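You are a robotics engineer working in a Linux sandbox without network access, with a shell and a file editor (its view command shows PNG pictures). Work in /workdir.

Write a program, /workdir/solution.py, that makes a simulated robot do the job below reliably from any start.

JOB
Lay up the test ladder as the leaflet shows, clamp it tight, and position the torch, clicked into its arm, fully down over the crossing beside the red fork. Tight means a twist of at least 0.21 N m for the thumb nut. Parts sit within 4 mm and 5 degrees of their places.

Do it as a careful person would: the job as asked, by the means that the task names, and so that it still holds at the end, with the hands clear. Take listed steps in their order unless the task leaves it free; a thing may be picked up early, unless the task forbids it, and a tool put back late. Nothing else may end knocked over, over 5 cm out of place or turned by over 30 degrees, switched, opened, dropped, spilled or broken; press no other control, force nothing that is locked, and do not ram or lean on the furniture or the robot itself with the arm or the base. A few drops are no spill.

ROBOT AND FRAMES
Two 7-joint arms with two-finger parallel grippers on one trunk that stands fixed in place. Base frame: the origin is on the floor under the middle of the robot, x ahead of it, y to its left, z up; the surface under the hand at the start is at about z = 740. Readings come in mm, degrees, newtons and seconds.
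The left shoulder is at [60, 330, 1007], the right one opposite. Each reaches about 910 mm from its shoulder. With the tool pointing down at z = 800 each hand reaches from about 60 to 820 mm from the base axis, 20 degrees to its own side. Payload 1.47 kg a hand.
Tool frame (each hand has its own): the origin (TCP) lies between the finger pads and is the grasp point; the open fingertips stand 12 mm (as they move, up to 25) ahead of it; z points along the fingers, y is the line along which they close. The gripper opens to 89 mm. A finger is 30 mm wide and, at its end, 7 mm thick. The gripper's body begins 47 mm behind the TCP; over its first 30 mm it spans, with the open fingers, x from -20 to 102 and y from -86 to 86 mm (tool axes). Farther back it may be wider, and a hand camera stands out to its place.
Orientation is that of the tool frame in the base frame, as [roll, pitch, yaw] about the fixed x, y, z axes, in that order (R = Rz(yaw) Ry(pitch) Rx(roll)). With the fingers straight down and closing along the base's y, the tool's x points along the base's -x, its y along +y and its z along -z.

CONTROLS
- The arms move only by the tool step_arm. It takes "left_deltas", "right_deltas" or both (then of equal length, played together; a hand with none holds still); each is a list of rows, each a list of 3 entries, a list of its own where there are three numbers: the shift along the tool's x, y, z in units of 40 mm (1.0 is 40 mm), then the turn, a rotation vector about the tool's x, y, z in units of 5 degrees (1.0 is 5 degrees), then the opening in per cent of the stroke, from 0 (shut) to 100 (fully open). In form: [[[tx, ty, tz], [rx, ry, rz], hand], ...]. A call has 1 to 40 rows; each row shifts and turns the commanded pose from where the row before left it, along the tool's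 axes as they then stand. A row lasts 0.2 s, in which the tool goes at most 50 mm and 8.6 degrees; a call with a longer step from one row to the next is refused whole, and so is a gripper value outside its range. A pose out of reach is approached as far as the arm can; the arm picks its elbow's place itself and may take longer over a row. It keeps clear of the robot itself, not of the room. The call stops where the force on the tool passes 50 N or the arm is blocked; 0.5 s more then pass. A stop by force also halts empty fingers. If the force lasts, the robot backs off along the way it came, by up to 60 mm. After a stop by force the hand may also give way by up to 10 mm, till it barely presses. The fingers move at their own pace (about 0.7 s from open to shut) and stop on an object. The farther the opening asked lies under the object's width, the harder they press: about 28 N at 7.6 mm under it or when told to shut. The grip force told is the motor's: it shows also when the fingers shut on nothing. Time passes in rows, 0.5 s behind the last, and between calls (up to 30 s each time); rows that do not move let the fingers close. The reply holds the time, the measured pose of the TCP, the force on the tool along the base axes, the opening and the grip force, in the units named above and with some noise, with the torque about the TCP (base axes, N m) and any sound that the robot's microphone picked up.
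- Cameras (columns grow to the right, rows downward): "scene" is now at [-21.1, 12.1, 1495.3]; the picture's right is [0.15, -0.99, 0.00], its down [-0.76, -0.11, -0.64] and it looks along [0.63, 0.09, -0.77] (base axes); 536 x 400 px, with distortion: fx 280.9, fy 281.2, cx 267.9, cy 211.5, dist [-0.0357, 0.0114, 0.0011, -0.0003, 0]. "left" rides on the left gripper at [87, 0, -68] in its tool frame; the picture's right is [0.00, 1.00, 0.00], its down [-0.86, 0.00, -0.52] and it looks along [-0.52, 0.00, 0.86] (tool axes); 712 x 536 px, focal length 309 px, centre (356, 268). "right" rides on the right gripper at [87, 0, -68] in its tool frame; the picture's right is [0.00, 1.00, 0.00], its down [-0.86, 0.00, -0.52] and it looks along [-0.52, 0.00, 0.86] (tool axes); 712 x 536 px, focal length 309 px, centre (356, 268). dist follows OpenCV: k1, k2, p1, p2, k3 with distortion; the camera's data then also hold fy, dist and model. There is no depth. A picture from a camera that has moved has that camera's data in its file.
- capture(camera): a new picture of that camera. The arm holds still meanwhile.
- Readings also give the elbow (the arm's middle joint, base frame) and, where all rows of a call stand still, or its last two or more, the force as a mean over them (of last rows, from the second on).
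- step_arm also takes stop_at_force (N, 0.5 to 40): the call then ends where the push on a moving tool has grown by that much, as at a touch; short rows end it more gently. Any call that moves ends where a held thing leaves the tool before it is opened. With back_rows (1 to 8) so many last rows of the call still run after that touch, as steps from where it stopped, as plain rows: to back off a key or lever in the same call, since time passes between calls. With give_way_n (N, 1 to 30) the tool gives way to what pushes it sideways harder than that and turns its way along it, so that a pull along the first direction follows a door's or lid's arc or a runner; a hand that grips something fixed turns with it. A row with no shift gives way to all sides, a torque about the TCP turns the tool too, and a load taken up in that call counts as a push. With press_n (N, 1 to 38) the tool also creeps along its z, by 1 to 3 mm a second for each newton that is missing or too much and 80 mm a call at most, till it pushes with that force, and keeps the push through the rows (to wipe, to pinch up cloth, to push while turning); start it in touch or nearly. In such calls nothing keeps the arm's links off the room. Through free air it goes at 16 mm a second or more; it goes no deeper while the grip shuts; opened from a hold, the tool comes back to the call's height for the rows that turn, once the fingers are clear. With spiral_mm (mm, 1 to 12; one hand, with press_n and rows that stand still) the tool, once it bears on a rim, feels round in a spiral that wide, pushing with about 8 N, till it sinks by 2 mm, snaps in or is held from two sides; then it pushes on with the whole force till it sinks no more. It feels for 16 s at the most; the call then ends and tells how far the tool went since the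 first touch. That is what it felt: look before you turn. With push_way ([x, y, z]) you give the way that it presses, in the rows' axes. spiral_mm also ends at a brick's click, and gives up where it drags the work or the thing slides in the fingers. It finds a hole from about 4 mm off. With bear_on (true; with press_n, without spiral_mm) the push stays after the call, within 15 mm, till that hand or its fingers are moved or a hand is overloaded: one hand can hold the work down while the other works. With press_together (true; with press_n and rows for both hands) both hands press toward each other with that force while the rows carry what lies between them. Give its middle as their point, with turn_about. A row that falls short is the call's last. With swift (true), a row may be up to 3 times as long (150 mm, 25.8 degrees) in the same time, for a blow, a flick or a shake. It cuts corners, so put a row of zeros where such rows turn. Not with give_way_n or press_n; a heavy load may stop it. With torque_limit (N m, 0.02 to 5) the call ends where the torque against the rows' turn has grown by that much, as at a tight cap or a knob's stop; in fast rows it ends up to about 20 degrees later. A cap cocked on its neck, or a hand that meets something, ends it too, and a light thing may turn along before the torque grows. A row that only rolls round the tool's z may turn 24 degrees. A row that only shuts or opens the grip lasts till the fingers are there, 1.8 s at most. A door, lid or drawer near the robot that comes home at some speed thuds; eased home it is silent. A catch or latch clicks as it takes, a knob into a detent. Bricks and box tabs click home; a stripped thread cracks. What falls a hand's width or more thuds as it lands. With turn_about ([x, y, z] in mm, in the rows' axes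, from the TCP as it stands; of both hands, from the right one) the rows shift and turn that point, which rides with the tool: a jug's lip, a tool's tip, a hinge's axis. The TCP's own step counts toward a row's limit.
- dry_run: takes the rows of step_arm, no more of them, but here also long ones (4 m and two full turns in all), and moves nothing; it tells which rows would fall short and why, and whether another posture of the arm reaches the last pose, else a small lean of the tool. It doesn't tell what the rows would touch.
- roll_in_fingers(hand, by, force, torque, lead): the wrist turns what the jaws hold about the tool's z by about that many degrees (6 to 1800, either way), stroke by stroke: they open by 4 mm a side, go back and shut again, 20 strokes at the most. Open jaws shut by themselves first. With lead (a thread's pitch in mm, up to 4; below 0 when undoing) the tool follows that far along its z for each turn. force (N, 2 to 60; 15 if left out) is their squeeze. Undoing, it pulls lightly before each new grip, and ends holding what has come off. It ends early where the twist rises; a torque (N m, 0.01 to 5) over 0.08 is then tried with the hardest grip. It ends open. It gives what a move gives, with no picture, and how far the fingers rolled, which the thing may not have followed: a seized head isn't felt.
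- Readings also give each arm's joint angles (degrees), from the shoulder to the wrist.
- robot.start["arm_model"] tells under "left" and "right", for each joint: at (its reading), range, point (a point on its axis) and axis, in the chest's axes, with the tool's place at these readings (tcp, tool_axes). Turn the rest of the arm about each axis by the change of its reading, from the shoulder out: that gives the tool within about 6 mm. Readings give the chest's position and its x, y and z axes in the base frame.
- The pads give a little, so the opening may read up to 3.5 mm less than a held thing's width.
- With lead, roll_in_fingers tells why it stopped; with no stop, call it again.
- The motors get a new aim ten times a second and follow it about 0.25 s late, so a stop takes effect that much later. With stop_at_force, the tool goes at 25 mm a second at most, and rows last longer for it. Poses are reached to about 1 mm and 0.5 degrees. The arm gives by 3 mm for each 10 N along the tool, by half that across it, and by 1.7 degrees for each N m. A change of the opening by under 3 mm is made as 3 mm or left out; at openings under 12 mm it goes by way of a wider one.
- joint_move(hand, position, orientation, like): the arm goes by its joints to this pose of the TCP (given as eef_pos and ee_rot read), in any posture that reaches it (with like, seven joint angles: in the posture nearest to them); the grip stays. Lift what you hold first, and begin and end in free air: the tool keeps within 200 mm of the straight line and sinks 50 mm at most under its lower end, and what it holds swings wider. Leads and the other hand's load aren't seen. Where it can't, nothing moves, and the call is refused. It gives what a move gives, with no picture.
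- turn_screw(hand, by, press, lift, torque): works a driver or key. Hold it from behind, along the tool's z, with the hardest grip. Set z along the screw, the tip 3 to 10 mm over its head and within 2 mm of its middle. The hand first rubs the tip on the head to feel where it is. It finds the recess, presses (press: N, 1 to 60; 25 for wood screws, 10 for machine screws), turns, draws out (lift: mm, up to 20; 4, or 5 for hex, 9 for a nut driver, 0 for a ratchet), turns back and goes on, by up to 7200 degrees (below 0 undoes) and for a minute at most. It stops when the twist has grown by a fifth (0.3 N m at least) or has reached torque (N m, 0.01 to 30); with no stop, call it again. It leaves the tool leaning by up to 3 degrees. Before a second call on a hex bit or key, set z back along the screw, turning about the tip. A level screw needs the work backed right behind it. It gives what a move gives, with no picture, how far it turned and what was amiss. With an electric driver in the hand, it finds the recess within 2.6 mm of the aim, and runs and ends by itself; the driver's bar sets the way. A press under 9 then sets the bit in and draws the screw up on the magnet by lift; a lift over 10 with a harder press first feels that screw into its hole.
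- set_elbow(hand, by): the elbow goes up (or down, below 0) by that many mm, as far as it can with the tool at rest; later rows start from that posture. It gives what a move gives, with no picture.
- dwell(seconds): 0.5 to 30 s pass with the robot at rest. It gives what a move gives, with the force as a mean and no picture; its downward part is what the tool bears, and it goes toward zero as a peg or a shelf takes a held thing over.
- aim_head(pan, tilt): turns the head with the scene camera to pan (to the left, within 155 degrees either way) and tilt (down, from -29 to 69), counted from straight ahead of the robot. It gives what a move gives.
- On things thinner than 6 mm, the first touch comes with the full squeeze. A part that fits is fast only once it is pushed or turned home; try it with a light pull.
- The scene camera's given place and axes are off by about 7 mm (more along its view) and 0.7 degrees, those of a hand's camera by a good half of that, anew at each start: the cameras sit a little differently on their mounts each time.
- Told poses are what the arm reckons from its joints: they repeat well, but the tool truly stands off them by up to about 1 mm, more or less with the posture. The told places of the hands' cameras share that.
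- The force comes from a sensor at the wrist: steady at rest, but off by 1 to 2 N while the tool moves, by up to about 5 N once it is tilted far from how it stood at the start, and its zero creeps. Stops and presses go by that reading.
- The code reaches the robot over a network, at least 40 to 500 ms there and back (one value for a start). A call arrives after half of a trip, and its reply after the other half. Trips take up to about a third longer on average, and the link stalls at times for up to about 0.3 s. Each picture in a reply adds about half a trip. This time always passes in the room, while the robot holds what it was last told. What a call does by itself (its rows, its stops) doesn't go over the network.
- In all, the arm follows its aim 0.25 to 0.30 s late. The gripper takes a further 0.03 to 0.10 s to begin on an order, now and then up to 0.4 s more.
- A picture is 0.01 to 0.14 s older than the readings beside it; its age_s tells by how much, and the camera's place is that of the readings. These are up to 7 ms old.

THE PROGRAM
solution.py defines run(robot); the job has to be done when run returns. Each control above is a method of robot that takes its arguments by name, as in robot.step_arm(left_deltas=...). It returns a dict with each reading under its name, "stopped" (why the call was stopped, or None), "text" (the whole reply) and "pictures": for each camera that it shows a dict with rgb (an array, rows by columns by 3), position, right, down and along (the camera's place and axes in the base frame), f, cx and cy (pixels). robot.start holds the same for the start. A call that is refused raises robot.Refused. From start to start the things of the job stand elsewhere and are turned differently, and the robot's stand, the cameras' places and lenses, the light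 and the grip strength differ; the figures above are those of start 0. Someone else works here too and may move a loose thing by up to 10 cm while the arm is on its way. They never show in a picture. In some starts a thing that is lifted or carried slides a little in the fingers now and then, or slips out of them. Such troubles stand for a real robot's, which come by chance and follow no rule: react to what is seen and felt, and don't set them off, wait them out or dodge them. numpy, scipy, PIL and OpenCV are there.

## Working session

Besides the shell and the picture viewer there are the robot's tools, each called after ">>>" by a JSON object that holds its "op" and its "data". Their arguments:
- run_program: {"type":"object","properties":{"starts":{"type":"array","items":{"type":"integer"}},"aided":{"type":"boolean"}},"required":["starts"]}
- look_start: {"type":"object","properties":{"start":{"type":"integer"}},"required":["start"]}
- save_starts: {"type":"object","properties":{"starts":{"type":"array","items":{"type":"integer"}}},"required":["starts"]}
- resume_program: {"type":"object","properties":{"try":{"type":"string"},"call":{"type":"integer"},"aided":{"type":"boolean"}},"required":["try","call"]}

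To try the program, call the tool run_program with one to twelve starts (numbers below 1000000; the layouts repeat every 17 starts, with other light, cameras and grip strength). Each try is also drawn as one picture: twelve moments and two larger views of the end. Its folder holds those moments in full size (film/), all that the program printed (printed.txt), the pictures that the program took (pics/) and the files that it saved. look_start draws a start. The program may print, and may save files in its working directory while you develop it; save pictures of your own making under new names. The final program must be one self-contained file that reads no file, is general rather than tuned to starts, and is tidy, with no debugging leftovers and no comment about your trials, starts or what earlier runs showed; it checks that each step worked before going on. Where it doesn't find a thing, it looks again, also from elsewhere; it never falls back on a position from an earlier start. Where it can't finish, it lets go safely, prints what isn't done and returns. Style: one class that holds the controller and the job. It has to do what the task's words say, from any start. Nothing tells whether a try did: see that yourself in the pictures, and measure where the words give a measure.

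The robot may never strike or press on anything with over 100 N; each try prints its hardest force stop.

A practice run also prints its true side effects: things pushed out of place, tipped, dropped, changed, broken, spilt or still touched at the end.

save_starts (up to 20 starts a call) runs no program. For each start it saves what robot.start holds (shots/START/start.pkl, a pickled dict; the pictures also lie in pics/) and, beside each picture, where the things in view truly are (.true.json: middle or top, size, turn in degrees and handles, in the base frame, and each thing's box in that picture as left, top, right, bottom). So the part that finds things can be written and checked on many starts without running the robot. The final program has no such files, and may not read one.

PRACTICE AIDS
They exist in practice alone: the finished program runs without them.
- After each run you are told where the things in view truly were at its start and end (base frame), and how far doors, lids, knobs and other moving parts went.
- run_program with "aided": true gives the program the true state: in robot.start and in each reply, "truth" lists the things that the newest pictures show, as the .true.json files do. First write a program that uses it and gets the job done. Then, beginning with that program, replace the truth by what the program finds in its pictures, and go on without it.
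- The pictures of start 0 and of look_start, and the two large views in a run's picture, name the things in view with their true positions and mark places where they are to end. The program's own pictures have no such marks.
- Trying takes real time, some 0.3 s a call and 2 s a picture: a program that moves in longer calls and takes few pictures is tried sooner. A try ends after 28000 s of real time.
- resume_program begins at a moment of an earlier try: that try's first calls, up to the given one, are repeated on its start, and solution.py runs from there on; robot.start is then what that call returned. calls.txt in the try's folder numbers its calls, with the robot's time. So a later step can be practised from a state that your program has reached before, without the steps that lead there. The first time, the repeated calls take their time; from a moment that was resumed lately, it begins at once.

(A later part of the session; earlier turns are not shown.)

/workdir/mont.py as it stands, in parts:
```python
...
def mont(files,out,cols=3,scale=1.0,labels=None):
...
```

View /workdir/v/a.png

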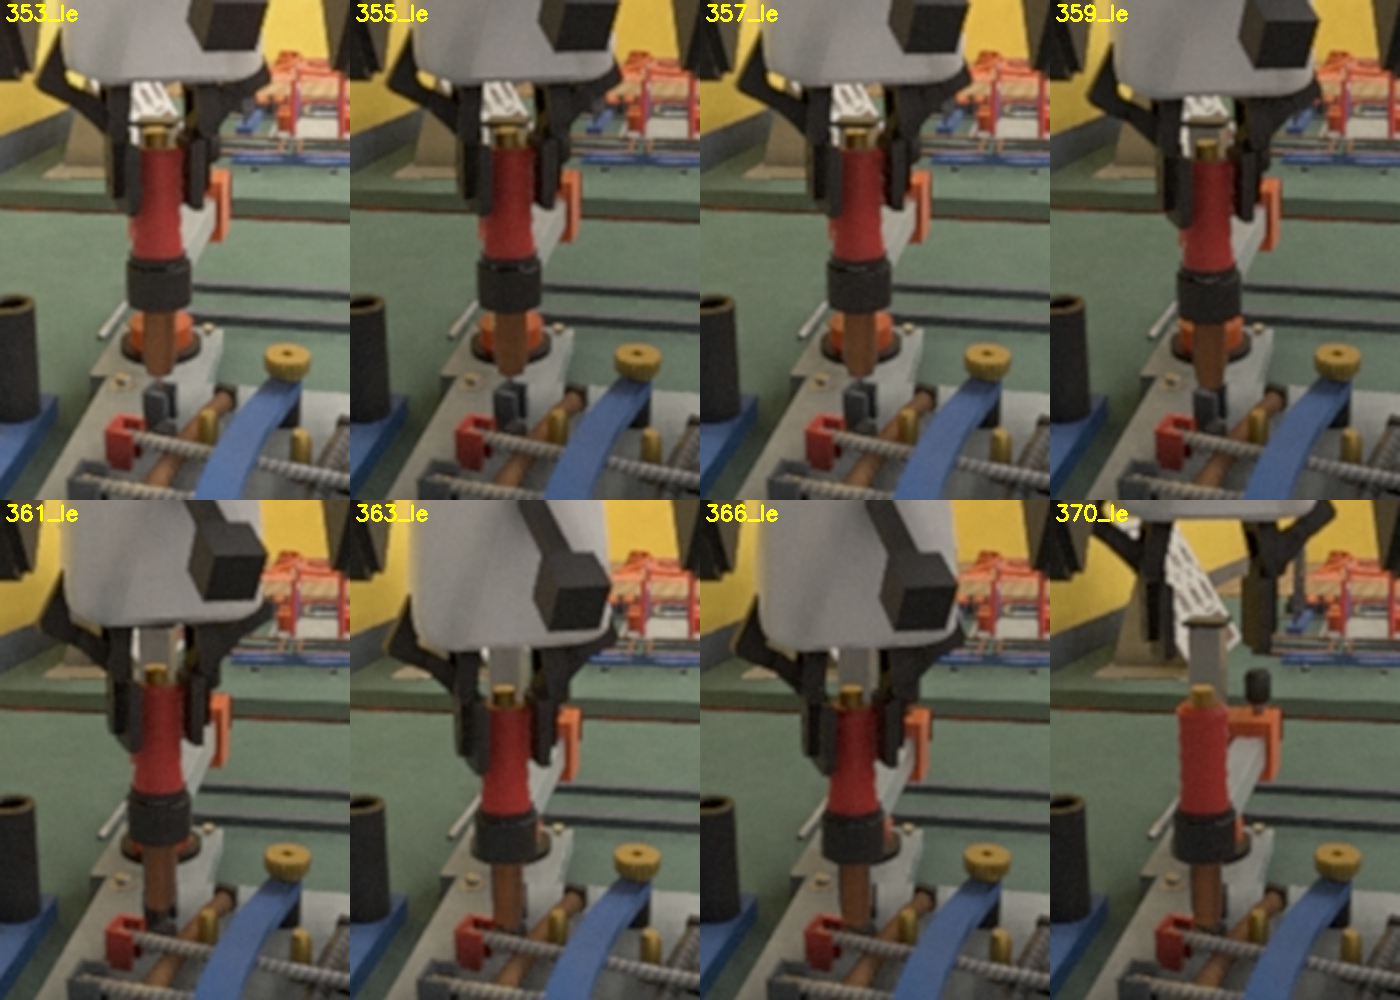

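```bash
cd /workdir; ls; cat lib1.py; cat geo.py; cat g2.py; cat mont.py
```

```text
__pycache__
cal1.py
cal2.py
cal8.pkl
g2.py
geo.py
lib0.py
lib1.py
mont.py
pics
runs
shots
solution.py
start0
v
views8.pkl
from lib0 import *
CX=-471.2
class D:
    def __init__(s,robot,O):
        s.r=robot; s.last=robot.start; s.O=np.array([*O,0.]); s.grip={h:100 for h in ('left','right')}
        s.cmd={h:s.meas(h) for h in ('left','right')}
    def meas(s,h):
        return np.array(s.last[h+'_eef_pos'],float), Rot.from_euler('xyz',s.last[h+'_ee_rot'],degrees=True).as_matrix()
    def pol(s,a,r,z): return s.O+[CX+r*np.cos(np.radians(a)),r*np.sin(np.radians(a)),z]
    def log(s,h,tag=''):
        L=s.last; q,Q=s.meas(h)
        print(tag,h[0],np.round(q-s.O,1),'e',np.round(q-s.cmd[h][0],1),'F',L[h+'_ft_force'],'T',L[h+'_ft_torque'],'gap',L[h+'_finger_gap'],L[h+'_finger_force'],(L['stopped'] or '')[:90],*[f'{k}:{v}' for k,v in L.items() if not k.startswith(('left','right','chest','head','time','text','stopped','pictures','truth'))])
    def move(s,h,p=None,R=None,gap=None,step=40,ang=8,log=None,pad=0,**k):
        p0,R0=s.cmd[h]; p=p0 if p is None else np.array(p,float); R=R0 if R is None else R
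        if gap is not None: s.grip[h]=min(100,gap/0.889)
        rv=Rot.from_matrix(R0.T@R).as_rotvec(degrees=True)
        n=int(max(1,np.ceil(np.linalg.norm(p-p0)/step),np.ceil(np.linalg.norm(rv)/ang)))
        rows=[];Rc=R0
        for i in range(n):
            rows.append([list(Rc.T@(p-p0)/n/40),list(rv/n/5),s.grip[h]]); Rc=Rc@Rot.from_rotvec(rv/n,degrees=True).as_matrix()
        rows+=[[[0,0,0],[0,0,0],s.grip[h]]]*pad
        for i in range(0,len(rows),40):
            s.last=s.r.step_arm(**{h+'_deltas':rows[i:i+40]},**k)
            if s.last['stopped']: break
        s.cmd[h]=(p,R)
        bad=np.linalg.norm(s.meas(h)[0]-p)>3
        if log is not None or s.last['stopped'] or bad: s.log(h,log or '')
        if s.last['stopped'] or bad or 'press_n' in k or 'give_way_n' in k: s.cmd[h]=(s.meas(h)[0],R if not bad else s.meas(h)[1])
        return s.last
    def z(s,h,z,**k): return s.move(h,[*s.cmd[h][0][:2],z],**k)
    def over(s,h,p,R,z=880,gap=None):
        s.z(h,max(z,s.cmd[h][0][2])); s.move(h,[p[0],p[1],s.cmd[h][0][2]],R,gap=gap)
    def cap(s,c):
        r=s.r.capture(camera=c); s.truth=r.get('truth'); return r['pictures'][c]
    def show(s,name,near=None,d=60):
        T=s.truth['things'] if isinstance(s.truth,dict) else s.truth
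        for t in T:
            if name in t['name'] and (near is None or np.linalg.norm(np.array(t['centre'][:2])-near[:2])<d): print('   TRUE',t['name'],np.round(np.array(t['centre'])-s.O,1),t['yaw'],t.get('tilt'),t.get('foot_top_z'))
import numpy as np, json, cv2
class Pic:
    def __init__(s,f):
        f=f.replace('.png','').replace('.json','')
        s.d=json.load(open(f+'.json')); s.bgr=cv2.imread(f+'.png')
        s.p=np.array(s.d['position']); s.R=np.array([s.d['right'],s.d['down'],s.d['along']]); s.f=s.d['f']; s.c=np.array([s.d['cx'],s.d['cy']])
    def ray(s,u,v):
        d=s.R.T@np.array([(u-s.c[0])/s.f,(v-s.c[1])/s.f,1]); return d/np.linalg.norm(d)
    def atz(s,u,v,z):
        d=s.ray(u,v); return s.p+d*(z-s.p[2])/d[2]
    def proj(s,P):
        q=(np.asarray(P,float)-s.p)@s.R.T
        return q[...,:2]/q[...,2:]*s.f+s.c
    def plane(s,o,ex,ey,w,h,k):
        # w,h mm ; k px per mm
        a,b=np.meshgrid(np.arange(int(w*k))/k,np.arange(int(h*k))/k)
        P=np.array(o,float)+a[...,None]*np.array(ex,float)+b[...,None]*np.array(ey,float)
        uv=s.proj(P).astype(np.float32)
        return cv2.remap(s.bgr,uv[...,0],uv[...,1],cv2.INTER_CUBIC)
    def top(s,x0,x1,y0,y1,z,k):
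        # up = +x, left = +y
        return s.plane([x1,y1,z],[0,-1,0],[-1,0,0],y1-y0,x1-x0,k)
def tri(obs):
    A=np.zeros((3,3));b=np.zeros(3)
    for p,(u,v) in obs:
        d=p.ray(u,v);M=np.eye(3)-np.outer(d,d);A+=M;b+=M@p.p
    X=np.linalg.solve(A,b)
    return X,[np.round(p.proj(X)-uv,1) for p,uv in obs]
from geo import *
import pickle
from mont import mont
V=pickle.load(open('views8.pkl','rb'))
def grid(im,x0,x1,y0,y1,k,step=10,lab=2):
    im=im.copy(); ov=im.copy()
    for x in range(int(np.ceil(x0/step))*step,int(x1)+1,step):
        r=int(round((x1-x)*k)); cv2.line(ov,(0,r),(im.shape[1],r),(255,0,255),1)
    for y in range(int(np.ceil(y0/step))*step,int(y1)+1,step):
        c=int(round((y1-y)*k)); cv2.line(ov,(c,0),(c,im.shape[0]),(255,0,255),1)
    im=cv2.addWeighted(im,0.75,ov,0.25,0)
    for x in range(int(np.ceil(x0/step/lab))*step*lab,int(x1)+1,step*lab): cv2.putText(im,str(x),(2,int((x1-x)*k)+4),0,0.4,(0,255,255),1)
    for y in range(int(np.ceil(y0/step/lab))*step*lab,int(y1)+1,step*lab): cv2.putText(im,str(y),(int((y1-y)*k)-12,im.shape[0]-4),0,0.4,(0,255,255),1)
    return im
def gam(im,g=0.6): return (255*(im/255.)**g).astype(np.uint8)
def top(v,x0,x1,y0,y1,z,k,**kw): return grid(gam(V[v].top(x0,x1,y0,y1,z,k)),x0,x1,y0,y1,k,**kw)
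def crop(v,C,half,lines=(),size=480,g=0.55):
    p=V[v] if isinstance(v,str) else v
    C=np.array(C,float); d=C-p.p; dist=np.linalg.norm(d); d/=dist
    ex=np.cross(d,[0,0,1.]); ex/=np.linalg.norm(ex); ey=np.cross(d,ex); k=size/2/half
    im=gam(p.plane(C-ex*half-ey*half,ex,ey,2*half,2*half,k),g)
    for L in lines:
        L=np.array(L,float)-p.p; Q=L*(dist/(L@d))[:,None]+p.p-C
        uv=np.c_[(Q@ex+half)*k,(Q@ey+half)*k]
        cv2.polylines(im,[(uv*16).astype(np.int32)],False,(0,255,0),1,cv2.LINE_AA,4)
    return im
def circ(c,r,n=24): 
    a=np.linspace(0,2*np.pi,n+1); return np.c_[c[0]+r*np.cos(a),c[1]+r*np.sin(a),np.full(n+1,c[2])]
CX=-471.2
def pol(ang,r,t,z):
    a=np.radians(ang); return [CX+r*np.cos(a)-t*np.sin(a),r*np.sin(a)+t*np.cos(a),z]
def pbox(ang,r0,r1,t0,t1,z0,z1):
    c=[(r0,t0),(r1,t0),(r1,t1),(r0,t1),(r0,t0)]
    return [[pol(ang,r,t,z) for r,t in c] for z in (z0,z1)]+[[pol(ang,r,t,z0),pol(ang,r,t,z1)] for r,t in c[:4]]
def box(x0,x1,y0,y1,z0,z1):
    c=[(x0,y0),(x1,y0),(x1,y1),(x0,y1),(x0,y0)]
    return [[[x,y,z] for x,y in c] for z in (z0,z1)]+[[[x,y,z0],[x,y,z1]] for x,y in c[:4]]
import sys,cv2,numpy as np
def mont(files,out,cols=3,scale=1.0,labels=None):
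    ims=[cv2.imread(f) if isinstance(f,str) else f for f in files]
    h=max(i.shape[0] for i in ims);w=max(i.shape[1] for i in ims)
    rows=(len(ims)+cols-1)//cols
    M=np.zeros((rows*h,cols*w,3),np.uint8)
    for k,i in enumerate(ims):
        i=i.copy()
        if labels: cv2.putText(i,str(labels[k]),(5,20),0,0.7,(0,255,255),2)
        M[k//cols*h:k//cols*h+i.shape[0],k%cols*w:k%cols*w+i.shape[1]]=i
    if scale!=1: M=cv2.resize(M,None,fx=scale,fy=scale,interpolation=cv2.INTER_AREA if scale<1 else cv2.INTER_CUBIC)
    cv2.imwrite(out,M)
if __name__=='__main__':
    mont(sys.argv[4:],sys.argv[1],int(sys.argv[2]),float(sys.argv[3]),labels=[f.split('/')[-1][:10] for f in sys.argv[4:]])
```

```bash
cd /workdir; cat cal2.py; ls runs; ls shots/0 shots/0/pics; cat shots/0/pics/000_scene.true.json | head -100
```

```text
from geo import *
import glob,pickle
from scipy.optimize import least_squares
from scipy.spatial.transform import Rotation as Rot
x=pickle.load(open('cal8.pkl','rb'))
V=pickle.load(open('views8.pkl','rb'))
def hole(p,X):
    k=6;w=12
    im=p.top(X[0]-w,X[0]+w,X[1]-w,X[1]+w,760,k).astype(float).mean(2)
    bg=np.percentile(im,70)
    if bg<100: return None
    m=(im<bg*0.72).astype(np.uint8)
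    n,l,st,ce=cv2.connectedComponentsWithStats(m)
    for i in range(1,n):
        a=st[i,4]/k/k
        if 60<a<120 and abs(st[i,2]-st[i,3])<9 and st[i,2]<13*k:
            Y=np.array([X[0]+w-ce[i,1]/k,X[1]+w-ce[i,0]/k,760]); return p.proj(Y),2*np.sqrt(a/np.pi)
H=np.array([[0,115,760],[-58.2,100.7,760],[0,-115,760],[-58.2,-100.7,760.]])
yaw=np.radians(-0.129);o=np.array([495.567,28.227,-0.836]);Rj=Rot.from_euler('z',yaw).as_matrix()
for f in sorted(glob.glob('runs/006_start8/pics/*right.png'))[7:]:
    p=Pic(f)
    p.p=p.p+p.R.T@x[:3]; p.R=Rot.from_rotvec(x[3:6],degrees=True).as_matrix()@p.R
    p.p=Rj.T@(p.p-o); p.R=p.R@Rj
    ob=[(j,hole(p,H[j])) for j in range(4)]; ob=[(j,r) for j,r in ob if r is not None]
    p0=p.p.copy()
    def rr(d):
        p.p=p0+d
        return np.concatenate([p.proj(H[j])-r[0] for j,r in ob]+[d*0.3])
    d=least_squares(rr,np.zeros(3)).x; e=rr(d)
    print(f[-13:-10],np.round(d,2),np.round(e[:-3],1),[round(r[1],1) for j,r in ob])
    V['b'+f[-13:-10]]=p
pickle.dump(V,open('views8.pkl','wb'))
002_start0
003_start0
004_start1
005_start8
006_start8
007_start8
008_start8
009_start10
010_start10
011_start10
012_start10
013_start10
shots/0:
pics
start.pkl

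shots/0/pics:
000_left.json
000_left.png
000_left.true.json
000_right.json
000_right.png
000_right.true.json
000_scene.json
000_scene.png
000_scene.true.json
{"time_s": 0.0, "things": [{"name": "locating pin", "centre": [704.0, 116.0, 758.0], "size": [14.0, 14.0, 46.0], "yaw": -125.0, "tilt": 49, "foot_top_z": [735.0, 780.0], "box": [269, 177, 275, 187]}, {"name": "locating pin", "centre": [769.0, 289.0, 763.0], "size": [14.0, 14.0, 46.0], "yaw": 152.0, "tilt": 0, "foot_top_z": [740.0, 786.0]}, {"name": "locating pin", "centre": [699.0, 292.0, 763.0], "size": [14.0, 14.0, 46.0], "yaw": -24.0, "tilt": 0, "foot_top_z": [740.0, 786.0], "box": [222, 174, 226, 182]}, {"name": "locating pin", "centre": [693.0, -60.0, 763.0], "size": [14.0, 14.0, 46.0], "yaw": 153.0, "tilt": 0, "foot_top_z": [740.0, 786.0], "box": [318, 184, 323, 192]}, {"name": "long curved bar", "centre": [602.0, 541.0, 747.0], "size": [346.0, 44.0, 14.0], "yaw": 169.0, "tilt": 0, "foot_top_z": [740.0, 754.0], "box": [117, 162, 175, 231]}, {"name": "short curved bar", "centre": [590.0, 408.0, 759.0], "size": [285.0, 38.0, 14.0], "yaw": 0.0, "tilt": 0, "foot_top_z": [752.0, 766.0], "box": [171, 170, 202, 232]}, {"name": "ladder rung", "centre": [420.0, -339.0, 756.0], "size": [8.0, 155.0, 8.0], "yaw": 5.0, "tilt": 0, "foot_top_z": [752.0, 760.0], "box": [386, 266, 441, 272]}, {"name": "ladder rung", "centre": [470.0, -343.0, 756.0], "size": [8.0, 155.0, 8.0], "yaw": 9.0, "tilt": 0, "foot_top_z": [752.0, 760.0], "box": [385, 253, 438, 256]}, {"name": "ladder rung", "centre": [515.0, -337.0, 756.0], "size": [8.0, 155.0, 8.0], "yaw": -5.0, "tilt": 0, "foot_top_z": [752.0, 760.0], "box": [381, 235, 434, 248]}, {"name": "ladder rung", "centre": [548.0, -318.0, 756.0], "size": [8.0, 155.0, 8.0], "yaw": -1.0, "tilt":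 0, "foot_top_z": [752.0, 760.0], "box": [374, 228, 425, 236]}, {"name": "ladder rung", "centre": [586.0, -318.0, 756.0], "size": [8.0, 155.0, 8.0], "yaw": -10.0, "tilt": 0, "foot_top_z": [752.0, 760.0], "box": [373, 216, 423, 230]}, {"name": "ladder rung", "centre": [722.0, -252.0, 744.0], "size": [8.0, 155.0, 8.0], "yaw": -15.0, "tilt": 0, "foot_top_z": [740.0, 748.0], "box": [351, 186, 395, 200]}, {"name": "ladder rung", "centre": [784.0, -204.0, 744.0], "size": [8.0, 155.0, 8.0], "yaw": -2.0, "tilt": 0, "foot_top_z": [740.0, 748.0], "box": [337, 176, 357, 181]}, {"name": "clamp strap", "centre": [590.0, 346.0, 757.0], "size": [349.0, 53.0, 10.0], "yaw": 0.0, "tilt": 0, "foot_top_z": [752.0, 762.0], "box": [187, 167, 221, 243]}, {"name": "thumb nut", "centre": [598.0, 24.0, 768.0], "size": [29.0, 28.0, 17.0], "yaw": 118.0, "tilt": 0, "foot_top_z": [760.0, 777.0], "box": [290, 202, 299, 211]}, {"name": "thumb nut", "centre": [718.0, 67.0, 767.0], "size": [29.0, 28.0, 17.0], "yaw": 43.0, "tilt": 5, "foot_top_z": [757.0, 777.0], "box": [285, 176, 289, 184]}]}
```

```bash
cd /workdir; python3 -c "
from mont import mont
mont(['start0/pics/000_scene.png','start0/pics/000_left.png','start0/pics/000_right.png'],'v/a.png',2,1.0)
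"; ls runs/*/pics | head -150 | tr '\n' ' '
```

```text
runs/002_start0/pics: 000_left.json 000_left.png 000_right.json 000_right.png 000_scene.json 000_scene.png 002_left.json 002_left.png 004_left.json 004_left.png 007_left.json 007_left.png 009_left.json 009_left.png 012_left.json 012_left.png 014_left.json 014_left.png 016_left.json 016_left.png 019_left.json 019_left.png 021_scene.json 021_scene.png  runs/003_start0/pics: 000_left.json 000_left.png 000_right.json 000_right.png 000_scene.json 000_scene.png 003_left.json 003_left.png 006_left.json 006_left.png 008_left.json 008_left.png 010_left.json 010_left.png 012_left.json 012_left.png 015_left.json 015_left.png 017_left.json 017_left.png 019_left.json 019_left.png 022_left.json 022_left.png 024_left.json 024_left.png 026_left.json 026_left.png  runs/004_start1/pics: 000_left.json 000_left.png 000_right.json 000_right.png 000_scene.json 000_scene.png 005_right.json 005_right.png 007_right.json 007_right.png 010_right.json 010_right.png 012_right.json 012_right.png 014_right.json 014_right.png 017_right.json 017_right.png 019_right.json 019_right.png 021_right.json 021_right.png 023_right.json 023_right.png 026_right.json 026_right.png 028_right.json 028_right.png  runs/005_start8/pics: 000_left.json 000_left.png 000_right.json 000_right.png 000_scene.json 000_scene.png 004_right.json 004_right.png 006_right.json 006_right.png 009_right.json 009_right.png 011_right.json 011_right.png 015_right.json 015_right.png 017_right.json 017_right.png 019_right.json 019_right.png 022_right.json 022_right.png 024_right.json 024_right.png 027_right.json 027_right.png 034_right.json 034_right.png 039_right.json 039_right.png 044_right.json 044_right.png 049_right.json 049_right.png 053_right.json 053_right.png 058_right.json 058_right.png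 063_right.json 063_right.png 068_right.json 068_right.png 073_left.json 073_left.png 076_left.json 076_left.png 078_left.json 078_left.png 081_left.json 081_left.png 083_left.json 083_left.png 086_left.json 086_left.png 088_left.json 088_left.png 091_left.json 091_left.png 093_left.json 093_left.png  runs/006_start8/pics: 000_left.json 
```

View /workdir/v/a.png

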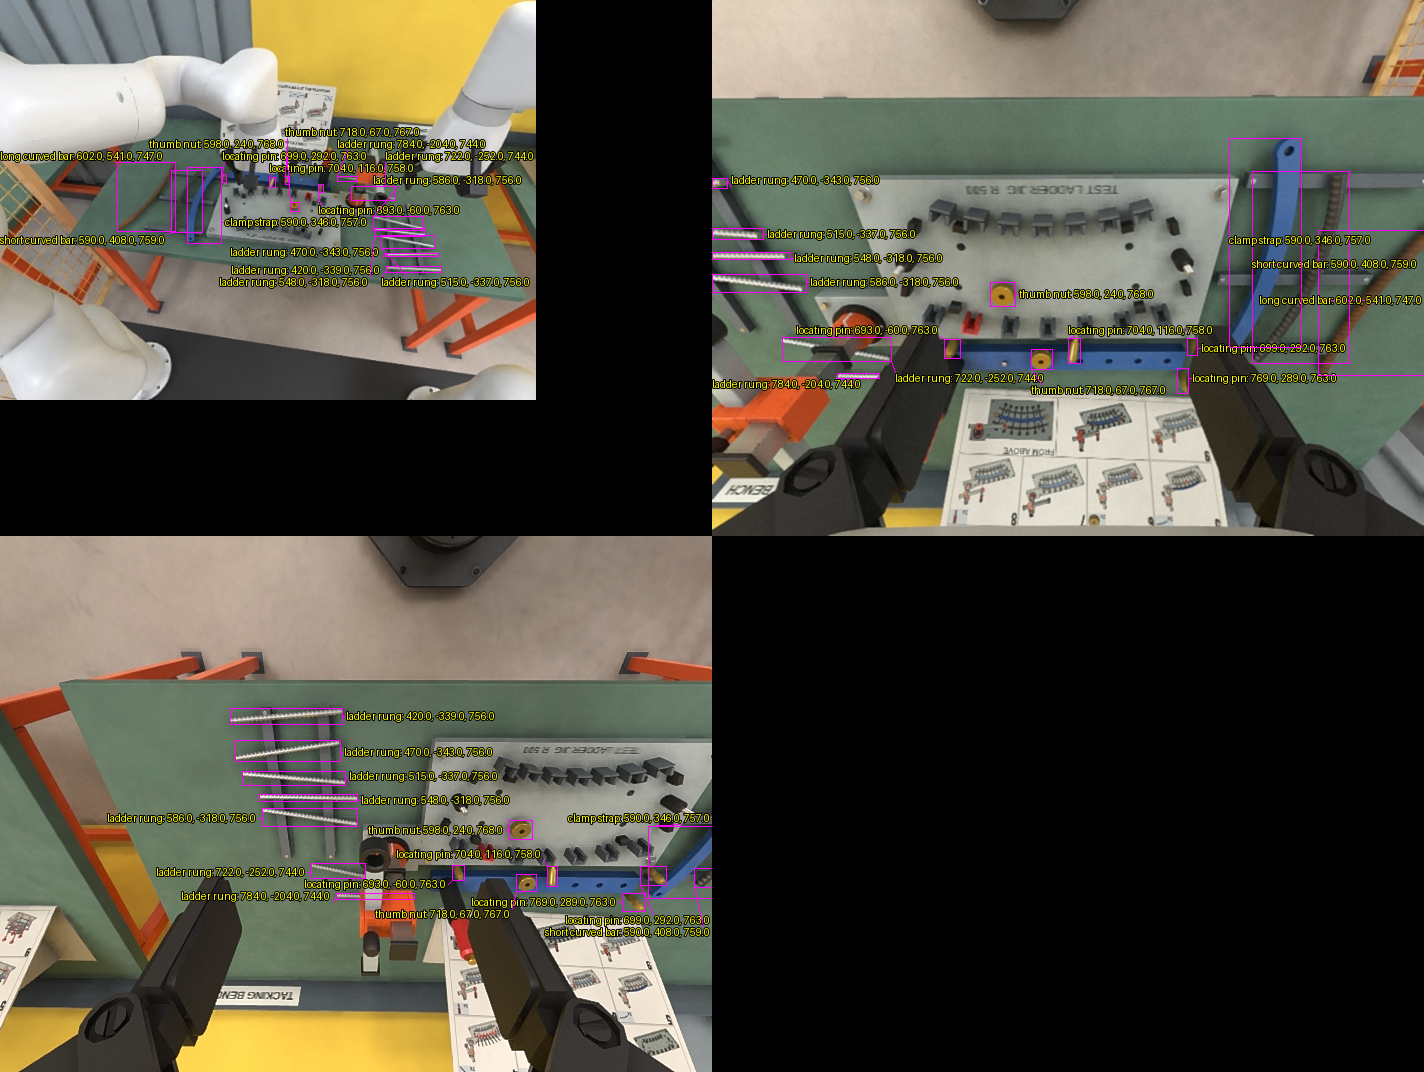

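```bash
cd /workdir; cat > lay.py <<'E'
import json,glob,numpy as np
def things(s):
    T=[]
    for c in ('scene','left','right'):
        for t in json.load(open(f'shots/{s}/pics/000_{c}.true.json'))['things']:
            if not any(u['name']==t['name'] and np.linalg.norm(np.array(u['centre'])-t['centre'])<2 for u in T): T.append(t)
    return T
if __name__=='__main__':
  for s in range(17):
    T=things(s)
    st=[t for t in T if 'strap' in t['name']]
    O=np.array([st[0]['centre'][0]+4.1,st[0]['centre'][1]-266,0]) if st else np.zeros(3)
    print('==',s,'O',O[:2],'strapyaw',st[0]['yaw'] if st else None)
    for nm in ('pin','nut','long','short','rung','strap','torch'):
        L=[t for t in T if nm in t['name']]
        if nm=='rung': L=[t for t in L if not(abs(t['centre'][2]-756)<1 and abs(t['yaw'])<12 and t['tilt']==0)]
        print('  ',nm,len([t for t in T if nm in t['name']]),' | '.join(f"{np.round(np.array(t['centre'])-O).astype(int).tolist()} y{t['yaw']:.0f} t{t['tilt']}" for t in L))
    o=set(t['name'] for t in T if not any(n in t['name'] for n in ('pin','nut','long','short','rung','strap','torch')))
    if o: print('   other',o)
E
python3 lay.py
```

```text
== 0 O [594.1  80. ] strapyaw 0.0
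   pin 4 [110, 36, 758] y-125 t49 | [175, 209, 763] y152 t0 | [105, 212, 763] y-24 t0 | [99, -140, 763] y153 t0
   nut 2 [4, -56, 768] y118 t0 | [124, -13, 767] y43 t5
   long 1 [8, 461, 747] y169 t0
   short 1 [-4, 328, 759] y0 t0
   rung 7 [128, -332, 744] y-15 t0 | [190, -284, 744] y-2 t0
   strap 1 [-4, 266, 757] y0 t0
   torch 0 
== 1 O [ 394.1 -220. ] strapyaw 0.0
   pin 4 [200, 339, 763] y53 t0 | [-148, 165, 763] y103 t0 | [-169, -88, 763] y-133 t0 | [181, 75, 763] y56 t0
   nut 2 [161, -331, 748] y120 t0 | [160, -259, 748] y167 t0
   long 1 [-4, 385, 759] y0 t0
   short 1 [-4, 328, 759] y0 t0
   rung 7 [-174, -341, 754] y2 t7 | [98, -407, 744] y-8 t0
   strap 1 [-4, 266, 757] y0 t0
   torch 0 
== 2 O [544.1 130. ] strapyaw 0.0
   pin 4 [109, 162, 763] y61 t0 | [111, -30, 758] y-57 t49 | [170, 182, 763] y24 t0 | [195, -64, 763] y-93 t0
   nut 2 [43, 250, 748] y65 t0 | [-9, 134, 768] y70 t0
   long 1 [-28, 450, 752] y-10 t12
   short 1 [-4, 328, 759] y0 t0
   rung 7 [156, -300, 744] y12 t0
   strap 1 [-4, 266, 757] y0 t0
   torch 0 
== 3 O [494.1 581. ] strapyaw 0.0
   pin 4 [111, -121, 758] y-123 t49 | [175, 94, 763] y-57 t0 | [156, -225, 763] y-100 t0 | [103, 17, 763] y-54 t0
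   nut 2 [-22, -36, 768] y123 t0 | [28, 60, 768] y53 t0
   long 1 [-4, 384, 759] y0 t0
   short 1 [-65, 466, 747] y-170 t0
   rung 7 [-172, -316, 752] y-6 t6 | [191, -338, 744] y-32 t0
   strap 1 [-4, 266, 757] y0 t0
   torch 0 
== 4 O [494.1 130. ] strapyaw 0.0
   pin 4 [179, 444, 763] y43 t0 | [106, 34, 763] y84 t0 | [-179, 2, 747] y91 t90 | [-34, 219, 763] y-115 t0
   nut 2 [-19, -16, 768] y104 t0 | [-93, -166, 768] y136 t0
   long 1 [-4, 385, 759] y0 t0
   short 1 [-4, 328, 759] y0 t0
   rung 7 [149, -402, 744] y-26 t0
   strap 1 [-4, 266, 757] y0 t0
   torch 0 
== 5 O [444.1 130. ] strapyaw 0.0
   pin 4 [-44, 220, 763] y-169 t0 | [151, 216, 763] y-165 t0 | [170, -108, 763] y-180 t0 | [98, 94, 763] y-91 t0
   nut 2 [-173, -54, 748] y68 t0 | [-58, 116, 768] y-112 t0
   long 1 [12, 448, 756] y-165 t9
   short 1 [-4, 328, 759] y0 t0
   rung 7 [-47, -334, 753] y4 t7 | [103, -405, 744] y-7 t0 | [11, -419, 756] y-20 t0 | [162, -373, 744] y20 t0
   strap 1 [-4, 266, 757] y0 t0
   torch 0 
== 6 O [544.1 180. ] strapyaw 0.0
   pin 4 [175, 189, 763] y-41 t0 | [111, -170, 758] y-22 t49 | [104, 155, 763] y81 t0 | [-44, 246, 747] y2 t90
   nut 2 [-2, -135, 768] y73 t0 | [-118, 11, 768] y166 t0
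   long 1 [-4, 385, 759] y0 t0
   short 1 [-4, 328, 759] y0 t0
   rung 7 [-171, -315, 752] y4 t6 | [-46, -309, 751] y1 t5 | [179, -390, 744] y-5 t0
   strap 1 [-4, 266, 757] y0 t0
   torch 0 
== 7 O [444.1 130. ] strapyaw 0.0
   pin 4 [111, 178, 758] y-122 t49 | [220, -122, 763] y178 t0 | [151, -287, 763] y175 t0 | [-169, -7, 763] y-82 t0
   nut 2 [-49, -123, 768] y46 t0 | [-69, -51, 768] y-143 t0
   long 1 [-14, 402, 759] y-175 t0
   short 1 [-4, 328, 759] y0 t0
   rung 7 [117, -406, 744] y-10 t0
   strap 1 [-4, 266, 757] y0 t0
   torch 0 
== 8 O [494.1  30. ] strapyaw 0.0
   pin 4 [106, -13, 763] y33 t0 | [155, -263, 763] y124 t0 | [175, -52, 763] y-120 t0 | [141, 45, 765] y-90 t0
   nut 2 [4, -11, 768] y71 t0 | [215, -208, 748] y-82 t0
   long 1 [29, 435, 754] y-178 t25
   short 1 [-4, 328, 759] y0 t0
   rung 7 [169, -420, 744] y23 t0
   strap 1 [-4, 266, 757] y0 t0
   torch 0 
== 9 O [444.1 531. ] strapyaw 0.0
   pin 4 [208, 53, 763] y-77 t0 | [111, 156, 763] y-100 t0 | [103, -2, 763] y4 t0 | [147, -247, 763] y-126 t0
   nut 2 [8, -154, 768] y45 t0 | [25, 55, 768] y98 t0
   long 1 [2, 492, 747] y155 t0
   short 1 [-37, 343, 757] y-2 t23
   rung 7 [-182, -401, 753] y-9 t7 | [-125, -315, 752] y-8 t6 | [188, -355, 744] y30 t0
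   strap 1 [-4, 266, 757] y0 t0
   torch 0 
== 10 O [494.1 130. ] strapyaw 0.0
   pin 4 [105, 26, 763] y153 t0 | [-151, -25, 763] y-24 t0 | [204, 154, 763] y-173 t0 | [252, -206, 763] y25 t0
   nut 2 [-20, -80, 768] y-155 t0 | [-30, 86, 768] y151 t0
   long 1 [-4, 385, 759] y0 t0
   short 1 [-4, 328, 759] y0 t0
   rung 7 [125, -387, 744] y-2 t0
   strap 1 [-4, 266, 757] y0 t0
   torch 0 
== 11 O [594.1 132. ] strapyaw 0.0
   pin 4 [-70, 241, 747] y-5 t90 | [101, 8, 763] y-23 t0 | [183, 71, 763] y107 t0 | [108, 192, 763] y-120 t0
   nut 2 [-27, -71, 768] y166 t0 | [118, -218, 753] y74 t45
   long 1 [57, 464, 747] y-174 t0
   short 1 [-4, 326, 759] y0 t0
   rung 7 [108, -423, 744] y-10 t0
   strap 1 [-4, 266, 757] y0 t0
   torch 0 
== 12 O [544.1  31. ] strapyaw 0.0
   pin 4 [110, 17, 763] y145 t0 | [171, 162, 763] y-136 t0 | [170, 7, 763] y81 t0 | [109, 150, 763] y94 t0
   nut 2 [15, 13, 768] y94 t0 | [-166, -38, 748] y-32 t0
   long 1 [79, 443, 754] y175 t23
   short 1 [-4, 327, 759] y0 t0
   rung 7 [114, -418, 744] y161 t180
   strap 1 [-4, 266, 757] y0 t0
   torch 0 
== 13 O [444.1 130. ] strapyaw 0.0
   pin 4 [188, 216, 763] y85 t0 | [196, -157, 763] y133 t0 | [212, -245, 763] y113 t0 | [-159, 50, 763] y-80 t0
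   nut 2 [128, -225, 748] y-106 t0 | [229, -200, 748] y15 t0
   long 1 [-4, 385, 759] y0 t0
   short 1 [-3, 486, 747] y165 t0
   rung 7 [-175, -339, 753] y-8 t7 | [112, -432, 744] y3 t0 | [155, -365, 744] y-4 t0
   strap 1 [-4, 266, 757] y0 t0
   torch 0 
== 14 O [544.1 231. ] strapyaw 0.0
   pin 4 [111, 15, 758] y22 t49 | [-163, 90, 763] y70 t0 | [195, 43, 763] y-167 t0 | [206, -178, 763] y138 t0
   nut 2 [33, -41, 768] y-157 t0 | [75, 247, 748] y-76 t180
   long 1 [73, 387, 756] y178 t25
   short 1 [-54, 324, 759] y-180 t0
   rung 7 [-172, -414, 756] y-13 t0 | [-116, -339, 753] y0 t7 | [-85, -324, 752] y-1 t6 | [197, -320, 744] y-3 t0
   strap 1 [-4, 266, 757] y0 t0
   torch 0 
== 15 O [595.1 103. ] strapyaw 0.0
   pin 4 [-28, 194, 763] y76 t0 | [99, -87, 763] y46 t0 | [109, 183, 763] y-176 t0 | [-176, 9, 763] y107 t0
   nut 2 [45, 2, 768] y-106 t0 | [-4, -147, 768] y-96 t0
   long 1 [-5, 362, 759] y0 t0
   short 1 [-55, 443, 747] y-171 t0
   rung 7 [-85, -360, 753] y-1 t7 | [159, -356, 744] y-19 t0
   strap 1 [-4, 266, 757] y0 t0
   torch 0 
== 16 O [444.1 330. ] strapyaw 0.0
   pin 4 [204, -115, 763] y-42 t0 | [224, 108, 763] y1 t0 | [211, -12, 763] y60 t0 | [-146, -8, 763] y136 t0
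   nut 2 [21, -13, 768] y-114 t0 | [14, -348, 754] y132 t57
   long 1 [7, 458, 753] y-160 t14
   short 1 [-4, 328, 759] y0 t0
   rung 7 [-199, -435, 744] y-180 t180 | [-85, -334, 753] y-1 t7 | [-5, -342, 754] y3 t7 | [138, -337, 744] y2 t0
   strap 1 [-4, 266, 757] y0 t0
   torch 0 
```

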